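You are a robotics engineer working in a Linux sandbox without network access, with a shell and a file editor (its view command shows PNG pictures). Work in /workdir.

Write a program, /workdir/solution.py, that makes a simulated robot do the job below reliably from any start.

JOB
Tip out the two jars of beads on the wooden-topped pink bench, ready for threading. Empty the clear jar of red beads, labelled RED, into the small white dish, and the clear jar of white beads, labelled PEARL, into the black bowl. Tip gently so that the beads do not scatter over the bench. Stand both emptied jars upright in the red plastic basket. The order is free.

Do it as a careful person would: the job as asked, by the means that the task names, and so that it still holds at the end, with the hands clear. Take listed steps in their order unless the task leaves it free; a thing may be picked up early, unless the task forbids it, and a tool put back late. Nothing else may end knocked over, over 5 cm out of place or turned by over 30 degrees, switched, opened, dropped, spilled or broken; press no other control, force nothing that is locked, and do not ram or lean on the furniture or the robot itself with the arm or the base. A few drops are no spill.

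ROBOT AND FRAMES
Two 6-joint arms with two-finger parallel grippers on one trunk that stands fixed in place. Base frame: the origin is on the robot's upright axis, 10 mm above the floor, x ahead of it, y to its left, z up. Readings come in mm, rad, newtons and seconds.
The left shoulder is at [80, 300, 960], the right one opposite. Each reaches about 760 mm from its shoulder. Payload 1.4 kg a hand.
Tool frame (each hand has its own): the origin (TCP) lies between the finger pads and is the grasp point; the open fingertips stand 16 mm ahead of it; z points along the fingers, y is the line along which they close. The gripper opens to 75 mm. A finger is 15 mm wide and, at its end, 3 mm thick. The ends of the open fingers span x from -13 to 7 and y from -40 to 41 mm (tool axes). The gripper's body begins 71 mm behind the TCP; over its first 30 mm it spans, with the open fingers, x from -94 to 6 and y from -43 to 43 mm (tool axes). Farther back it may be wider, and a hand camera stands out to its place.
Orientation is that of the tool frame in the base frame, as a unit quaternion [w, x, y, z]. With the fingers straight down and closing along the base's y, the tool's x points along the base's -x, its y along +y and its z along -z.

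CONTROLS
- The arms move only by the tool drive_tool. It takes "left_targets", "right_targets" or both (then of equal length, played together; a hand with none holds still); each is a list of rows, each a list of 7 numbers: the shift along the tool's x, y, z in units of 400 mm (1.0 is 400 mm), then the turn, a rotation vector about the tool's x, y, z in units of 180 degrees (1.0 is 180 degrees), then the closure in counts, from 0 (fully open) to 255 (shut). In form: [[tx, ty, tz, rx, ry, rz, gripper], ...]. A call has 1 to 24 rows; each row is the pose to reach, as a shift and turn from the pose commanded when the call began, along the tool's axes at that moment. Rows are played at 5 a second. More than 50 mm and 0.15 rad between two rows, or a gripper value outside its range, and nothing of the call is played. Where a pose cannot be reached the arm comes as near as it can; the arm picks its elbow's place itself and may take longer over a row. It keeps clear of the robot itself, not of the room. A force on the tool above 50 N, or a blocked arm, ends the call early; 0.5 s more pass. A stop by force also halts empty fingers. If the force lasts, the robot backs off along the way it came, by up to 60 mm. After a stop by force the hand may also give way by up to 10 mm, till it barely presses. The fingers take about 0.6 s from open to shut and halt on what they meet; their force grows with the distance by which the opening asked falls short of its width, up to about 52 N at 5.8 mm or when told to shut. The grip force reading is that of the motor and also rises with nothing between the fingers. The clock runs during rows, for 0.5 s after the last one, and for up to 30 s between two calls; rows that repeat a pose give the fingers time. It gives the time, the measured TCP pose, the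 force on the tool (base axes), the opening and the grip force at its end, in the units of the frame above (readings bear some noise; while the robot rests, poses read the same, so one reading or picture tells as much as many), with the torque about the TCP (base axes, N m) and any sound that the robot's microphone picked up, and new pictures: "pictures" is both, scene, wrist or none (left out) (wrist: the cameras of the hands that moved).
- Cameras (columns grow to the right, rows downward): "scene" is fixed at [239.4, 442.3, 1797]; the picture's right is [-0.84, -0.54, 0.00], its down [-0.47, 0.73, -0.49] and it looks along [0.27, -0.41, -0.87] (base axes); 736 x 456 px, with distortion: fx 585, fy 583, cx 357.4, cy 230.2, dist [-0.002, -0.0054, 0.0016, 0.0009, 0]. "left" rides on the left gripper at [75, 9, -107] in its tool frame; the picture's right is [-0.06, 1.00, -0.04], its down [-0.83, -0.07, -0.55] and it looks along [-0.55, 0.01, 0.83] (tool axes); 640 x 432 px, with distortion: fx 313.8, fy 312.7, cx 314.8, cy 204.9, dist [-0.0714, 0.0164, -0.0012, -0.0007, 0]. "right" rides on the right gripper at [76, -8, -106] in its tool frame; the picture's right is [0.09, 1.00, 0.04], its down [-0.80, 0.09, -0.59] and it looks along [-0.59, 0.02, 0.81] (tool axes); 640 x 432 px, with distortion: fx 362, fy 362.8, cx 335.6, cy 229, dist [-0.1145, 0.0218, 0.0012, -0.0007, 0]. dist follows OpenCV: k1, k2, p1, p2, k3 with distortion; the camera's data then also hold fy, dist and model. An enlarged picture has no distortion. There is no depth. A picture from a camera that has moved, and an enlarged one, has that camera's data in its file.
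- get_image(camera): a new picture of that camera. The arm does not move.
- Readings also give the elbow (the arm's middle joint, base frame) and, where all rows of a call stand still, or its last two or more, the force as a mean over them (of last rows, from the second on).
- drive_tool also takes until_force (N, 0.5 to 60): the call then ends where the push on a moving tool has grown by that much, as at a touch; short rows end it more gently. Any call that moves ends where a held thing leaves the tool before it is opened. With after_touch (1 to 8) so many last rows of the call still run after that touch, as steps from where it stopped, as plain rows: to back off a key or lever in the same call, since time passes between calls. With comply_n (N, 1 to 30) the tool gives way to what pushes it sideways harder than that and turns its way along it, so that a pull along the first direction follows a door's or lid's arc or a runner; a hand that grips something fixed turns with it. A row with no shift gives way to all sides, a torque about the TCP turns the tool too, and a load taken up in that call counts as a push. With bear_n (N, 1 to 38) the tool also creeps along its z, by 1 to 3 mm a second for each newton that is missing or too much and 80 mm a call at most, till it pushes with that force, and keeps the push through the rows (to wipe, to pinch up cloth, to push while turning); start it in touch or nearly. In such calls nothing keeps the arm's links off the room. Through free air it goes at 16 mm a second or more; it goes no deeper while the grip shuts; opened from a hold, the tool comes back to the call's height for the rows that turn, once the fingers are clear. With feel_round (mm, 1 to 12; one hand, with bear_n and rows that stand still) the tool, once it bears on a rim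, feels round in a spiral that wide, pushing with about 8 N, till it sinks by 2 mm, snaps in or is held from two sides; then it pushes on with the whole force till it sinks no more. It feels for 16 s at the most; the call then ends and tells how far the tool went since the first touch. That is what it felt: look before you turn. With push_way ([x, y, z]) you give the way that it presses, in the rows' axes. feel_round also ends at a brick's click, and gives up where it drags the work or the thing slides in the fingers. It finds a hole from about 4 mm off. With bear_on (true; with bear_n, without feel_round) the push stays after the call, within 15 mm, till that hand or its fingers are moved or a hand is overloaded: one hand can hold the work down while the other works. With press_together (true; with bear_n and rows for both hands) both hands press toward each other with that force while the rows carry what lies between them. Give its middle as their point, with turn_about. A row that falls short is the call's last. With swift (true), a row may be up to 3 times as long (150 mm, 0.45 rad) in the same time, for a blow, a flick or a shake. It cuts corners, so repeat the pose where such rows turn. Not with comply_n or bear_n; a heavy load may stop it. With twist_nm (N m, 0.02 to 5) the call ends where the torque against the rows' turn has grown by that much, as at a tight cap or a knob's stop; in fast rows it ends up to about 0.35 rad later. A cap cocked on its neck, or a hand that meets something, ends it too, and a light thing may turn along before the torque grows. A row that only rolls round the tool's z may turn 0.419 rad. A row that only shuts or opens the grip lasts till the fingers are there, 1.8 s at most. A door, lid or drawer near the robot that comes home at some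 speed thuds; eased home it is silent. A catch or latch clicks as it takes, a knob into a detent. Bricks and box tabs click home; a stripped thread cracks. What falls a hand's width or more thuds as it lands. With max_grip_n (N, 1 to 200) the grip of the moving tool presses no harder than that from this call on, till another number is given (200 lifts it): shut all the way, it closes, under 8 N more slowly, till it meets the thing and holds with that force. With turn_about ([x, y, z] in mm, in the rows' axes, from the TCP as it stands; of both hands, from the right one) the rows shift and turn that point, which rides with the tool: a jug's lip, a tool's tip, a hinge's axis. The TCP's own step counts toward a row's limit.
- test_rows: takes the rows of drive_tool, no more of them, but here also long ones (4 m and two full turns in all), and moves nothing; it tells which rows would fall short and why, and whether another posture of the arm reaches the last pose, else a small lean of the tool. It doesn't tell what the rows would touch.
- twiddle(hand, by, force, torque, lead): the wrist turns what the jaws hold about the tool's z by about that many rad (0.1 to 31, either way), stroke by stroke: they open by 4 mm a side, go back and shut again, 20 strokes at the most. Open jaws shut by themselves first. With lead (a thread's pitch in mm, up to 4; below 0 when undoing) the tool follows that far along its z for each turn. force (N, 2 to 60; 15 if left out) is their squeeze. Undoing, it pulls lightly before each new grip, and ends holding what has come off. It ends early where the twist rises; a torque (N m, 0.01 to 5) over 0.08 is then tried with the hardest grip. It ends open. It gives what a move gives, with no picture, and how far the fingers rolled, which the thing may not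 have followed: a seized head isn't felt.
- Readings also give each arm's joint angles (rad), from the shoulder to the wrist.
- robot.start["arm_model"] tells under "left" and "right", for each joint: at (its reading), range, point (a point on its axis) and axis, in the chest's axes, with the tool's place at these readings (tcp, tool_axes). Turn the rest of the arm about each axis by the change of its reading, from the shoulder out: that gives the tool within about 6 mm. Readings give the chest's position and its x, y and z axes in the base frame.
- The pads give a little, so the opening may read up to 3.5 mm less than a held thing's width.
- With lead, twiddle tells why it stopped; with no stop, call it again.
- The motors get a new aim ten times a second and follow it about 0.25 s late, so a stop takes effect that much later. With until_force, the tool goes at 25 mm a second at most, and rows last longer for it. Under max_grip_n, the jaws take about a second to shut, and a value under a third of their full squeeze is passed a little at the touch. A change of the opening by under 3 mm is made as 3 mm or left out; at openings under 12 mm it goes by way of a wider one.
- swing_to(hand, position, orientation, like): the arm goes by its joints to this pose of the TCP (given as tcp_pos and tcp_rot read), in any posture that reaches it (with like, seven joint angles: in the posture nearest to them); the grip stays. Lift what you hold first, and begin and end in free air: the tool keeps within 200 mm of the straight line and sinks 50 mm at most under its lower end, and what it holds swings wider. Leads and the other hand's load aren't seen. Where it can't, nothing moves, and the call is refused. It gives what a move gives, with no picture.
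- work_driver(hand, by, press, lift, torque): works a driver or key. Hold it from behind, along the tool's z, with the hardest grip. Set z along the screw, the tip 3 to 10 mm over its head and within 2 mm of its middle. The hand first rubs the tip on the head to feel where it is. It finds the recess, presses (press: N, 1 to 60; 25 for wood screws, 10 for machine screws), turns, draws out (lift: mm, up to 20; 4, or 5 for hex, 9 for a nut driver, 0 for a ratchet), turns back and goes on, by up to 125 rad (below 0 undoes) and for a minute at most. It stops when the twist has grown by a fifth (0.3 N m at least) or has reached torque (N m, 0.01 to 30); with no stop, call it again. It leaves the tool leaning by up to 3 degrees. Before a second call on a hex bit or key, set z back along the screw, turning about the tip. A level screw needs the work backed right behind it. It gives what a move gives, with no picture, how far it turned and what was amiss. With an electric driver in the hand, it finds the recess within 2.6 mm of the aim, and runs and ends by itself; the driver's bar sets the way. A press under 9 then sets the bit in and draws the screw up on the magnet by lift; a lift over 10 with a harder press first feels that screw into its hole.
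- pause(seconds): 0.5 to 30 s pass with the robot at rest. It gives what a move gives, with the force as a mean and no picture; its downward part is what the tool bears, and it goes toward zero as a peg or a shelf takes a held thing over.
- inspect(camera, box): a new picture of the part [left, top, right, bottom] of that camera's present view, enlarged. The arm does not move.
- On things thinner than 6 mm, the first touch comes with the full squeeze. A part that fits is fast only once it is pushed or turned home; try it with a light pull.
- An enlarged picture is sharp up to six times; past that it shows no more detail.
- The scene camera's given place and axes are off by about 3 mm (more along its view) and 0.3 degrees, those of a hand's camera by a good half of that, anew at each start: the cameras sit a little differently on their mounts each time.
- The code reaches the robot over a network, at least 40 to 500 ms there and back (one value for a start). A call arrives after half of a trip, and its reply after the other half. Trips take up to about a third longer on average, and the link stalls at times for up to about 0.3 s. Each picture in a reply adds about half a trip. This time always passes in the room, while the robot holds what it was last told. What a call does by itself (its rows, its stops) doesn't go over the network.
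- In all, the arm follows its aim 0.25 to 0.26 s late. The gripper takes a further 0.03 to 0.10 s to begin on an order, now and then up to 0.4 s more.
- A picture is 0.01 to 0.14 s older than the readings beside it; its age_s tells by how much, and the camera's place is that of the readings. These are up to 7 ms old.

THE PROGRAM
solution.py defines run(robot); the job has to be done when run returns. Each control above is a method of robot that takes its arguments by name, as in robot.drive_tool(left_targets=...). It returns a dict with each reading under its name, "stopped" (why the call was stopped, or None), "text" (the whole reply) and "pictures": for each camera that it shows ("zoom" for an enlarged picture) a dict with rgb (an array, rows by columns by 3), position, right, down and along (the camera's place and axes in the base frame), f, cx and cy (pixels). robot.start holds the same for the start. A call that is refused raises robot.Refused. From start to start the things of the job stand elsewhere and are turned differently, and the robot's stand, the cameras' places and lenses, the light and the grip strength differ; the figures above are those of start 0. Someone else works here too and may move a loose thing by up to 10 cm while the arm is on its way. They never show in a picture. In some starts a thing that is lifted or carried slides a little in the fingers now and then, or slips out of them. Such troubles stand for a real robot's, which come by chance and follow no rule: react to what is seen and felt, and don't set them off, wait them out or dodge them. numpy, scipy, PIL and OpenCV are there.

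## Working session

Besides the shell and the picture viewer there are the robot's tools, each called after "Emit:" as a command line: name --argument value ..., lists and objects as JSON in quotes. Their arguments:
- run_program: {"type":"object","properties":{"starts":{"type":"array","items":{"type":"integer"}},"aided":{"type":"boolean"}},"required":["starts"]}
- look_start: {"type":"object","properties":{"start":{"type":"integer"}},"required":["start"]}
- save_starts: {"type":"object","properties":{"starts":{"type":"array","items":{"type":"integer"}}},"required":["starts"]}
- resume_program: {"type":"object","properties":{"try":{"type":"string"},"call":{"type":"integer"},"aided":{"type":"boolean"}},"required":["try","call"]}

Start 0 reads:
t: 0.0
left_tcp_pos: [398.9, 297.3, 885.0]
left_tcp_rot: [0.004, 0.005, 1.0, -0.003]
left_wrist_force: [-0.4, -0.5, 0.2]
left_wrist_torque: [-0.02, 0.02, 0.02]
left_opening: 75.0
left_grasp_force: 0.0
left_joint angles: [0.005, 0.466, 0.0, 1.628, 1.038, 1.566, -0.005]
left_elbow: [198.0, 299.0, 1196.0]
right_tcp_pos: [305.6, -301.6, 884.1]
right_tcp_rot: [0.0, 0.0, 1.0, -0.003]
right_wrist_force: [0.2, -0.5, -0.4]
right_wrist_torque: [-0.03, -0.02, 0.05]
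right_opening: 75.0
right_grasp_force: 0.0
right_joint angles: [-0.002, 0.14, 0.0, 2.066, 0.935, 1.576, -0.002]
right_elbow: [117.0, -300.0, 1221.1]
chest position: [-0.1, -0.1, 960.0]
chest axes: [[1.0, 0.0, 0.0], [0.0, 1.0, 0.0], [0.0, 0.0, 1.0]]
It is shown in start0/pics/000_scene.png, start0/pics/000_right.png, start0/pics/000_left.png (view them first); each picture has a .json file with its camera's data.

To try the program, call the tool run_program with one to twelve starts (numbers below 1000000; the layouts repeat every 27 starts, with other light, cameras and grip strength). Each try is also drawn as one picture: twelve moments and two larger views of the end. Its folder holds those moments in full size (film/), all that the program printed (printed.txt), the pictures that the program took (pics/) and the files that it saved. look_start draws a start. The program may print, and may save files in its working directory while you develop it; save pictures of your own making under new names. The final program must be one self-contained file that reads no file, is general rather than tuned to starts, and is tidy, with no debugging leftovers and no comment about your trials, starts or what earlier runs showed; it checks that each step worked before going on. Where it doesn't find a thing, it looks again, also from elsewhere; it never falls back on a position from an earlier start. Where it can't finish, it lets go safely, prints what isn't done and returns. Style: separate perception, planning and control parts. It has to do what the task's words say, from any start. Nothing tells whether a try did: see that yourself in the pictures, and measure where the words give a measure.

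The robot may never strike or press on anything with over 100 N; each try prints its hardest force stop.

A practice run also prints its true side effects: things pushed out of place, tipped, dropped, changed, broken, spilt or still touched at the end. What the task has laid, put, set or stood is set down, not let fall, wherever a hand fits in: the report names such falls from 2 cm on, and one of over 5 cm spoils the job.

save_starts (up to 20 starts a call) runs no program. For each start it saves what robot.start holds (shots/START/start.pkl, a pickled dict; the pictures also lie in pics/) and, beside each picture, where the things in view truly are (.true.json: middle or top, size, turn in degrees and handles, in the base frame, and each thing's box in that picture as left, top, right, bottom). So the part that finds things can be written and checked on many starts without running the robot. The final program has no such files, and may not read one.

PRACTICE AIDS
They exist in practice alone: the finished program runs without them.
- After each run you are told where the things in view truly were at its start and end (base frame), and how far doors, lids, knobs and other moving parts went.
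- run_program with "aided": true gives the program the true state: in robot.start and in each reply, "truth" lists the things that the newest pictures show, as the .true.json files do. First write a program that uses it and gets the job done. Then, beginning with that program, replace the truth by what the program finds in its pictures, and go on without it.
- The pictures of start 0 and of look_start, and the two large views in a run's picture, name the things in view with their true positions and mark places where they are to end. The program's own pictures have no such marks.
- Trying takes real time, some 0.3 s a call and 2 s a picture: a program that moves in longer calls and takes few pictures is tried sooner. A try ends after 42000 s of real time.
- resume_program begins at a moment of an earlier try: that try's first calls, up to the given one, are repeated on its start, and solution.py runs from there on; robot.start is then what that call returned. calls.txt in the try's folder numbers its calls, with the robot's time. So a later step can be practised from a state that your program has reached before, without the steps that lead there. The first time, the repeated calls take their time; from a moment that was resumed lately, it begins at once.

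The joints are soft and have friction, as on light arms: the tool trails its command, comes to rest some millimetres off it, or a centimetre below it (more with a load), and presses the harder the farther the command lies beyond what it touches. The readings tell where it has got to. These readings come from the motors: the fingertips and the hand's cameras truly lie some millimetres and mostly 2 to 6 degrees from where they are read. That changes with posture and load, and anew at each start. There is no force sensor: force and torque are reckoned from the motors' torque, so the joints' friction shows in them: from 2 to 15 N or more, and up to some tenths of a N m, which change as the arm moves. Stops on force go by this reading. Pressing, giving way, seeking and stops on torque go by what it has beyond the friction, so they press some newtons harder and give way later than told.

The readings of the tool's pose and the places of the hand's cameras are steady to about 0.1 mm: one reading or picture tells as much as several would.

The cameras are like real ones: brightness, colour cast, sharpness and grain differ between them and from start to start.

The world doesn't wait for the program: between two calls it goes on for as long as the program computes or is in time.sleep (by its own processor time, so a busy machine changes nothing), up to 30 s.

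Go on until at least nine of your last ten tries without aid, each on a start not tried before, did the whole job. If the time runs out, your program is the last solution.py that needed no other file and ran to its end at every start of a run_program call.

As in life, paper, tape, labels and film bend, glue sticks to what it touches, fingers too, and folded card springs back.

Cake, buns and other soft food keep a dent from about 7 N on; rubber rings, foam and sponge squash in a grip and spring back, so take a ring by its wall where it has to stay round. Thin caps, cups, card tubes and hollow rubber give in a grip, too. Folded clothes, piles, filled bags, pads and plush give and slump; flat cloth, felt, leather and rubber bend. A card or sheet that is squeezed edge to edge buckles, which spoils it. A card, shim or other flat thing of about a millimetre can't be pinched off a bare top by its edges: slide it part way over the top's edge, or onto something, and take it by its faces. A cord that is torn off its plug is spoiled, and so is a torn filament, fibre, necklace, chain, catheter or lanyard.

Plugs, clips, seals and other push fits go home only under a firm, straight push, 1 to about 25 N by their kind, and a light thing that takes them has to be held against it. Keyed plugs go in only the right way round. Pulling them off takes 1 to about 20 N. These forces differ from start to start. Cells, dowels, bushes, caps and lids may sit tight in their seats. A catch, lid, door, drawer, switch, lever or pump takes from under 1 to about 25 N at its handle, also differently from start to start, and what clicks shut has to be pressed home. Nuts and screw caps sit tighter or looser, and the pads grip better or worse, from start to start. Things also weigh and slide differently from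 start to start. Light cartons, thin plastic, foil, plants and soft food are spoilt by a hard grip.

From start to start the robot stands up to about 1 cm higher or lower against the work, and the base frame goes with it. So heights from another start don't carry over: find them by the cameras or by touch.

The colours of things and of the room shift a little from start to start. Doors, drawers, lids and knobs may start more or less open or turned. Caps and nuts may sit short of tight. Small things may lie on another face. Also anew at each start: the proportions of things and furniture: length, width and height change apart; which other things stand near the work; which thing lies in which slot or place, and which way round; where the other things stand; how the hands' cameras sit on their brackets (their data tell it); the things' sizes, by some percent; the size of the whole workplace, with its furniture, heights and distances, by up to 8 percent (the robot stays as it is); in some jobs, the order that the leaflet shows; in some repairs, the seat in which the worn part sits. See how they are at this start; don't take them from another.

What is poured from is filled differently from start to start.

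```bash
cd /workdir; ls -laR . | head -50; cat start0/pics/*.json; nproc; free -g; python3 -V
```

```text
.:
total 16
drwxr-xr-x  4 agent agent 4096 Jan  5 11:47 .
drwxr-xr-x 22 root  root  4096 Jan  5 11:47 ..
drwxr-xr-x  2 agent agent 4096 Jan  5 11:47 pics
drwxr-xr-x  3 agent agent 4096 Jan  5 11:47 start0

./pics:
total 8
drwxr-xr-x 2 agent agent 4096 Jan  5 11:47 .
drwxr-xr-x 4 agent agent 4096 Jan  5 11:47 ..

./start0:
total 12
drwxr-xr-x 3 agent agent 4096 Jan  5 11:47 .
drwxr-xr-x 4 agent agent 4096 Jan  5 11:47 ..
drwxr-xr-x 2 agent agent 4096 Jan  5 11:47 pics

./start0/pics:
total 1184
drwxr-xr-x 2 agent agent   4096 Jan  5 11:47 .
drwxr-xr-x 3 agent agent   4096 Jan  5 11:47 ..
-rw-r--r-- 1 agent agent    274 Jan  1  1970 000_left.json
-rw-r--r-- 1 agent agent 334194 Jan  1  1970 000_left.png
-rw-r--r-- 1 agent agent    276 Jan  1  1970 000_right.json
-rw-r--r-- 1 agent agent 358280 Jan  1  1970 000_right.png
-rw-r--r-- 1 agent agent    273 Jan  1  1970 000_scene.json
-rw-r--r-- 1 agent agent 491524 Jan  1  1970 000_scene.png
{"position": [322.8, 307.8, 991.0], "right": [0.066, 0.9971, 0.0397], "down": [0.8252, -0.077, 0.5595], "along": [0.5609, -0.0042, -0.8279], "f": 313.8, "cx": 314.8, "cy": 204.9, "fy": 312.7, "dist": [-0.0714, 0.0164, -0.0012, -0.0007, 0], "model": "radial", "age_s": 0.078}{"position": [230.2, -308.9, 990.3], "right": [-0.0869, 0.9953, -0.0443], "down": [0.8029, 0.0962, 0.5884], "along": [0.5899, 0.0155, -0.8073], "f": 362.0, "cx": 335.6, "cy": 229.0, "fy": 362.8, "dist": [-0.1145, 0.0218, 0.0012, -0.0007, 0], "model": "radial", "age_s": 0.075}{"position": [239.4, 442.3, 1797.0], "right": [-0.8411, -0.5409, 0.0], "down": [-0.4715, 0.7333, -0.4899], "along": [0.265, -0.412, -0.8718], "f": 585.0, "cx": 357.4, "cy": 230.2, "fy": 583.0, "dist":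 [-0.002, -0.0054, 0.0016, 0.0009, 0], "model": "radial", "age_s": 0.067}2
               total        used        free      shared  buff/cache   available
Mem:               3           0           3           0           0           3
Swap:              0           0           0
Python 3.13.15
```

View /workdir/start0/pics/000_scene.png

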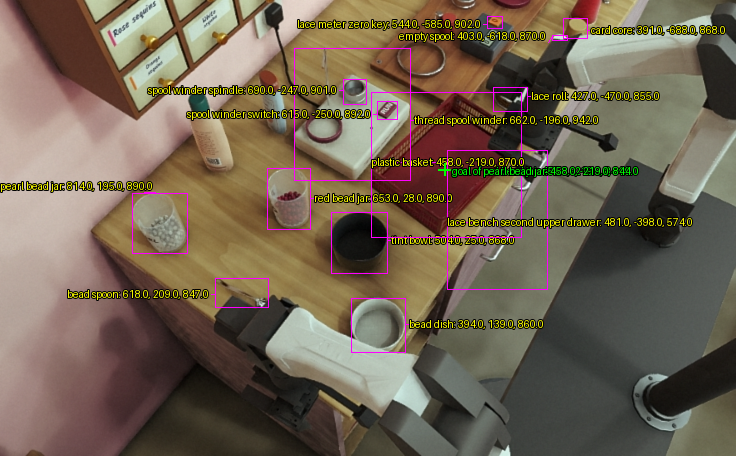

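View /workdir/start0/pics/000_right.png

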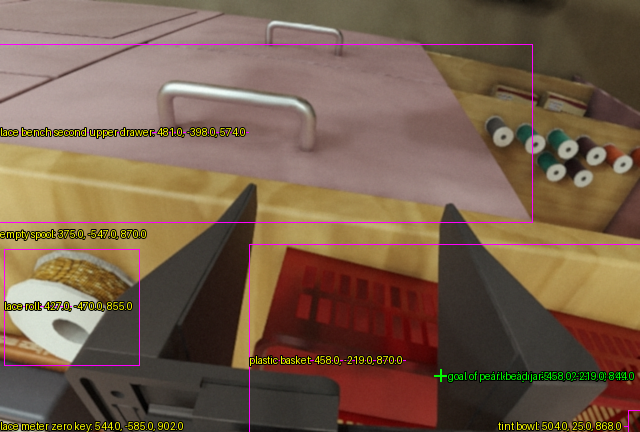

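View /workdir/start0/pics/000_left.png

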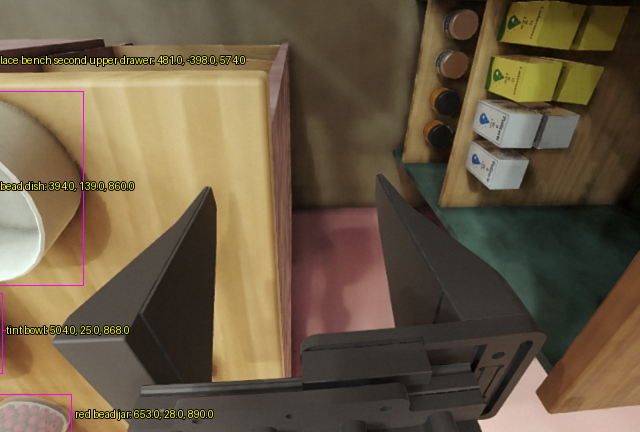

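Emit:
save_starts --starts '[0,1,2,3,4,5,6,7,8,9,10,11,12,13,14,15,16,17,18,19]'

```text
shots/0: start.pkl, pics/000_scene.true.json, pics/000_right.true.json, pics/000_left.true.json
shots/1: start.pkl, pics/000_scene.true.json, pics/000_right.true.json, pics/000_left.true.json
shots/2: start.pkl, pics/000_scene.true.json, pics/000_right.true.json, pics/000_left.true.json
shots/3: start.pkl, pics/000_scene.true.json, pics/000_right.true.json, pics/000_left.true.json
shots/4: start.pkl, pics/000_scene.true.json, pics/000_right.true.json, pics/000_left.true.json
shots/5: start.pkl, pics/000_scene.true.json, pics/000_right.true.json, pics/000_left.true.json
shots/6: start.pkl, pics/000_scene.true.json, pics/000_right.true.json, pics/000_left.true.json
shots/7: start.pkl, pics/000_scene.true.json, pics/000_right.true.json, pics/000_left.true.json
shots/8: start.pkl, pics/000_scene.true.json, pics/000_right.true.json, pics/000_left.true.json
shots/9: start.pkl, pics/000_scene.true.json, pics/000_right.true.json, pics/000_left.true.json
shots/10: start.pkl, pics/000_scene.true.json, pics/000_right.true.json, pics/000_left.true.json
shots/11: start.pkl, pics/000_scene.true.json, pics/000_right.true.json, pics/000_left.true.json
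shots/12: start.pkl, pics/000_scene.true.json, pics/000_right.true.json, pics/000_left.true.json
shots/13: start.pkl, pics/000_scene.true.json, pics/000_right.true.json, pics/000_left.true.json
shots/14: start.pkl, pics/000_scene.true.json, pics/000_right.true.json, pics/000_left.true.json
shots/15: start.pkl, pics/000_scene.true.json, pics/000_right.true.json, pics/000_left.true.json
shots/16: start.pkl, pics/000_scene.true.json, pics/000_right.true.json, pics/000_left.true.json
shots/17: start.pkl, pics/000_scene.true.json, pics/000_right.true.json, pics/000_left.true.json
shots/18: start.pkl, pics/000_scene.true.json, pics/000_right.true.json, pics/000_left.true.json
shots/19: start.pkl, pics/000_scene.true.json, pics/000_right.true.json, pics/000_left.true.json
```

Emit:
save_starts --starts '[20,21,22,23,24,25,26,27,28,29,30,31,32,33,34,35,36,37,38,39]'

```text
shots/20: start.pkl, pics/000_scene.true.json, pics/000_right.true.json, pics/000_left.true.json
shots/21: start.pkl, pics/000_scene.true.json, pics/000_right.true.json, pics/000_left.true.json
shots/22: start.pkl, pics/000_scene.true.json, pics/000_right.true.json, pics/000_left.true.json
shots/23: start.pkl, pics/000_scene.true.json, pics/000_right.true.json, pics/000_left.true.json
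shots/24: start.pkl, pics/000_scene.true.json, pics/000_right.true.json, pics/000_left.true.json
shots/25: start.pkl, pics/000_scene.true.json, pics/000_right.true.json, pics/000_left.true.json
shots/26: start.pkl, pics/000_scene.true.json, pics/000_right.true.json, pics/000_left.true.json
shots/27: start.pkl, pics/000_scene.true.json, pics/000_right.true.json, pics/000_left.true.json
shots/28: start.pkl, pics/000_scene.true.json, pics/000_right.true.json, pics/000_left.true.json
shots/29: start.pkl, pics/000_scene.true.json, pics/000_right.true.json, pics/000_left.true.json
shots/30: start.pkl, pics/000_scene.true.json, pics/000_right.true.json, pics/000_left.true.json
shots/31: start.pkl, pics/000_scene.true.json, pics/000_right.true.json, pics/000_left.true.json
shots/32: start.pkl, pics/000_scene.true.json, pics/000_right.true.json, pics/000_left.true.json
shots/33: start.pkl, pics/000_scene.true.json, pics/000_right.true.json, pics/000_left.true.json
shots/34: start.pkl, pics/000_scene.true.json, pics/000_right.true.json, pics/000_left.true.json
shots/35: start.pkl, pics/000_scene.true.json, pics/000_right.true.json, pics/000_left.true.json
shots/36: start.pkl, pics/000_scene.true.json, pics/000_right.true.json, pics/000_left.true.json
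shots/37: start.pkl, pics/000_scene.true.json, pics/000_right.true.json, pics/000_left.true.json
shots/38: start.pkl, pics/000_scene.true.json, pics/000_right.true.json, pics/000_left.true.json
shots/39: start.pkl, pics/000_scene.true.json, pics/000_right.true.json, pics/000_left.true.json
```

```bash
cd /workdir; cat shots/0/pics/000_scene.true.json; echo; ls shots/0/pics; python3 -c "
import pickle,pprint
d=pickle.load(open('shots/0/start.pkl','rb'))
for k,v in d.items():
    if k=='pictures':
        for c,p in v.items(): print(c,{a:(b if a!='rgb' else b.shape) for a,b in p.items()})
    else: print(k,v)
"; pip list 2>/dev/null; which gcc g++ cc
```

```text
{"time_s": 0.0, "things": [{"name": "red bead jar", "centre": [653.0, 28.0, 890.0], "size": [72.0, 70.0, 100.0], "yaw": 134.0, "tilt": 0, "foot_top_z": [840.0, 940.0], "box": [267, 168, 310, 229]}, {"name": "bead dish", "centre": [394.0, 139.0, 860.0], "size": [90.0, 88.0, 40.0], "yaw": 30.0, "tilt": 0, "foot_top_z": [840.0, 881.0], "box": [351, 298, 405, 352]}, {"name": "narrow red basket", "top": [458.0, -219.0, 844.0], "size": [158.0, 248.0], "yaw": 171.0}, {"name": "pearl bead jar", "centre": [814.0, 195.0, 890.0], "size": [72.0, 70.0, 100.0], "yaw": 171.0, "tilt": 0, "foot_top_z": [840.0, 940.0], "box": [132, 193, 187, 253]}, {"name": "tint bowl", "centre": [504.0, 25.0, 868.0], "size": [100.0, 98.0, 55.0], "yaw": 13.0, "tilt": 0, "foot_top_z": [840.0, 896.0], "box": [331, 212, 387, 273]}, {"name": "plastic basket", "centre": [458.0, -219.0, 870.0], "size": [170.0, 260.0, 60.0], "yaw": 171.0, "tilt": 0, "foot_top_z": [840.0, 900.0], "box": [371, 92, 521, 237]}, {"name": "lace roll", "centre": [427.0, -470.0, 855.0], "size": [90.0, 85.0, 29.0], "yaw": 131.0, "tilt": 0, "foot_top_z": [840.0, 870.0], "box": [493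, 87, 527, 111]}, {"name": "bead spoon", "centre": [618.0, 209.0, 847.0], "size": [136.0, 28.0, 14.0], "yaw": -176.0, "tilt": 0, "foot_top_z": [840.0, 854.0], "handles": [[637.0, 211.0, 847.0]], "box": [215, 278, 268, 307]}, {"name": "empty spool", "centre": [375.0, -547.0, 870.0], "size": [32.0, 32.0, 59.0], "yaw": 161.0, "tilt": 0, "foot_top_z": [840.0, 899.0]}, {"name": "spool winder switch", "centre": [615.0, -250.0, 892.0], "handles": [[615.0, -250.0, 896.0]], "moves": "slides", "axis": [0.0, 0.0, -1.0], "now": -0.0, "shut_open": [0.0, 2.0], "box": [377, 101, 397, 119]}, {"name": "empty spool", "centre": [403.0, -618.0, 870.0], "size": [32.0, 32.0, 59.0], "yaw": 178.0, "tilt": 0, "foot_top_z": [840.0, 899.0], "box": [552, 35, 567, 40]}, {"name": "lace bench second upper drawer", "centre": [481.0, -398.0, 574.0], "handles": [[313.0, -392.0, 734.0]], "moves": "slides", "axis": [-1.0, 0.03, 0.0], "now": 0.0, "shut_open": [0.0, 340.0], "box": [447, 150, 547, 289]}, {"name": "lace meter zero key", "centre": [544.0, -585.0, 902.0], "handles": [[544.0, -585.0, 906.0]], "moves": "slides", "axis": [0.0, 0.0, -1.0], "now": -0.0, "shut_open": [0.0, 2.0], "box": [487, 16, 502, 28]}, {"name": "thread spool winder", "centre": [662.0, -196.0, 942.0], "size": [200.0, 150.0, 203.0], "yaw": -92.0, "tilt": 0, "foot_top_z": [840.0, 1043.0], "box": [294, 48, 410, 180]}, {"name": "spool winder spindle", "centre": [690.0, -247.0, 901.0], "moves": "turns", "axis": [0.0, 0.0, 1.0], "pivot": [690.0, -247.0, 892.0], "now": -0.0, "shut_open": [0.0, 360.0], "box": [343, 79, 366, 104]}, {"name": "card core", "centre": [391.0, -688.0, 868.0], "size": [40.0, 40.0, 55.0], "yaw": 178.0, "tilt": 0, "foot_top_z": [840.0, 895.0], "box": [563, 18, 587, 38]}]}
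000_left.json
000_left.png
000_left.true.json
000_right.json
000_right.png
000_right.true.json
000_scene.json
000_scene.png
000_scene.true.json
stopped None
text t: 0.0
left_tcp_pos: [398.9, 297.3, 885.0]
left_tcp_rot: [0.004, 0.005, 1.0, -0.003]
left_wrist_force: [-0.4, -0.5, 0.2]
left_wrist_torque: [-0.02, 0.02, 0.02]
left_opening: 75.0
left_grasp_force: 0.0
left_joint angles: [0.005, 0.466, 0.0, 1.628, 1.038, 1.566, -0.005]
left_elbow: [198.0, 299.0, 1196.0]
right_tcp_pos: [305.6, -301.6, 884.1]
right_tcp_rot: [0.0, 0.0, 1.0, -0.003]
right_wrist_force: [0.2, -0.5, -0.4]
right_wrist_torque: [-0.03, -0.02, 0.05]
right_opening: 75.0
right_grasp_force: 0.0
right_joint angles: [-0.002, 0.14, 0.0, 2.066, 0.935, 1.576, -0.002]
right_elbow: [117.0, -300.0, 1221.1]
chest position: [-0.1, -0.1, 960.0]
chest axes: [[1.0, 0.0, 0.0], [0.0, 1.0, 0.0], [0.0, 0.0, 1.0]]
t 0.0
left_tcp_pos [398.9, 297.3, 885.0]
left_tcp_rot [0.004, 0.005, 1.0, -0.003]
left_wrist_force [-0.4, -0.5, 0.2]
left_wrist_torque [-0.02, 0.02, 0.02]
left_opening 75.0
left_grasp_force 0.0
left_joint angles [0.005, 0.466, 0.0, 1.628, 1.038, 1.566, -0.005]
left_elbow [198.0, 299.0, 1196.0]
right_tcp_pos [305.6, -301.6, 884.1]
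right_tcp_rot [0.0, 0.0, 1.0, -0.003]
right_wrist_force [0.2, -0.5, -0.4]
right_wrist_torque [-0.03, -0.02, 0.05]
right_opening 75.0
right_grasp_force 0.0
right_joint angles [-0.002, 0.14, 0.0, 2.066, 0.935, 1.576, -0.002]
right_elbow [117.0, -300.0, 1221.1]
chest position [-0.1, -0.1, 960.0]
chest axes [[1.0, 0.0, 0.0], [0.0, 1.0, 0.0], [0.0, 0.0, 1.0]]
scene {'position': array([ 239.4,  442.3, 1797. ]), 'right': array([-0.8411, -0.5409,  0.    ]), 'down': array([-0.4715,  0.7333, -0.4899]), 'along': array([ 0.265 , -0.412 , -0.8718]), 'f': 585.0, 'cx': 357.4, 'cy': 230.2, 'fy': 583.0, 'dist': array([-0.002 , -0.0054,  0.0016,  0.0009,  0.    ]), 'model': 'radial', 'age_s': 0.067, 'rgb': (456, 736, 3)}
right {'position': array([ 230.2, -308.9,  990.3]), 'right': array([-0.0869,  0.9953, -0.0443]), 'down': array([0.8029, 0.0962, 0.5884]), 'along': array([ 0.5899,  0.0155, -0.8073]), 'f': 362.0, 'cx': 335.6, 'cy': 229.0, 'fy': 362.8, 'dist': array([-0.1145,  0.0218,  0.0012, -0.0007,  0.    ]), 'model': 'radial', 'age_s': 0.075, 'rgb': (432, 640, 3)}
left {'position': array([322.8, 307.8, 991. ]), 'right': array([0.066 , 0.9971, 0.0397]), 'down': array([ 0.8252, -0.077 ,  0.5595]), 'along': array([ 0.5609, -0.0042, -0.8279]), 'f': 313.8, 'cx': 314.8, 'cy': 204.9, 'fy': 312.7, 'dist': array([-0.0714,  0.0164, -0.0012, -0.0007,  0.    ]), 'model': 'radial', 'age_s': 0.078, 'rgb': (432, 640, 3)}
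arm_model {'left': {'at': [0.00611, 0.4653, 0.0, 1.62857, 1.03917, 1.56608, -0.00454], 'range': [[-2.58309, 3.01942], [-1.53589, 2.05949], [0.0, 0.0], [0.03491, 3.05433], [-1.53589, 1.53589], [0.03491, 3.10669], [-2.05949, 2.05949]], 'point': [[60.0, 300.0, -40.9], [80.0, 299.9, 0.0], [80.0, 299.9, 0.0], [198.5, 299.1, 235.9], [440.7, 297.7, 165.5], [480.8, 297.4, 91.9], [441.6, 297.5, 56.2]], 'axis': [[0.0, 0.0, -1.0], [0.0061, 1.0, 0.0], [0.0, 0.0, 0.0], [0.0061, 1.0, 0.0], [0.0061, 1.0, 0.0], [0.9999, -0.0061, 0.0085], [-0.0085, 0.0048, 1.0]], 'slides': [False, False, False, False, False, False, False], 'tcp': [398.7, 297.3, -75.1], 'tool_axes': [[-0.9999, 0.0107, -0.0085], [0.0107, 0.9999, -0.0047], [0.0085, -0.0048, -1.0]]}, 'right': {'at': [-0.00227, 0.1391, 0.0, 2.06699, 0.93497, 1.57656, -0.00262], 'range': [[-2.58309, 3.01942], [-1.53589, 2.05949], [0.0, 0.0], [0.03491, 3.05433], [-1.53589, 1.53589], [0.03491, 3.10669], [-2.05949, 2.05949]], 'point': [[60.0, -300.0, -40.9], [80.0, -300.0, 0.0], [80.0, -300.0, 0.0], [116.6, -300.1, 261.5], [349.4, -300.7, 164.4], [388.9, -300.8, 90.4], [349.5, -300.9, 55.1]], 'axis': [[0.0, 0.0, 1.0], [0.0024, 1.0, 0.0], [0.0, 0.0, 0.0], [0.0024, 1.0, 0.0], [0.0024, 1.0, 0.0], [-1.0, 0.0024, -0.0005], [0.0005, -0.0058, -1.0]], 'slides': [False, False, False, False, False, False, False], 'tcp': [305.5, -301.6, -76.0], 'tool_axes': [[-1.0, -0.0002, -0.0005], [-0.0002, 1.0, -0.0058], [0.0005, -0.0058, -1.0]]}}which: no gcc in (/usr/local/sbin:/usr/local/bin:/usr/sbin:/usr/bin:/sbin:/bin)
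which: no g++ in (/usr/local/sbin:/usr/local/bin:/usr/sbin:/usr/bin:/sbin:/bin)
which: no cc in (/usr/local/sbin:/usr/local/bin:/usr/sbin:/usr/bin:/sbin:/bin)
```

```bash
cd /workdir; mkdir -p dev; cat > dev/mont.py <<'E'
import cv2,numpy as np,sys
def mont(ims,cols):
    h=max(i.shape[0] for i in ims); w=max(i.shape[1] for i in ims)
    rows=(len(ims)+cols-1)//cols
    M=np.zeros((rows*h,cols*w,3),np.uint8)
    for k,i in enumerate(ims): M[k//cols*h:k//cols*h+i.shape[0],k%cols*w:k%cols*w+i.shape[1]]=i
    return M
if __name__=='__main__':
    for g in range(5):
        ims=[]
        for s in range(g*6,g*6+6):
            im=cv2.imread(f'shots/{s}/pics/000_scene.png'); cv2.putText(im,str(s),(5,25),0,0.9,(0,255,255),2); ims.append(im)
        cv2.imwrite(f'dev/m{g}.png',mont(ims,2))
E
python3 dev/mont.py
```

```text
(no output)
```

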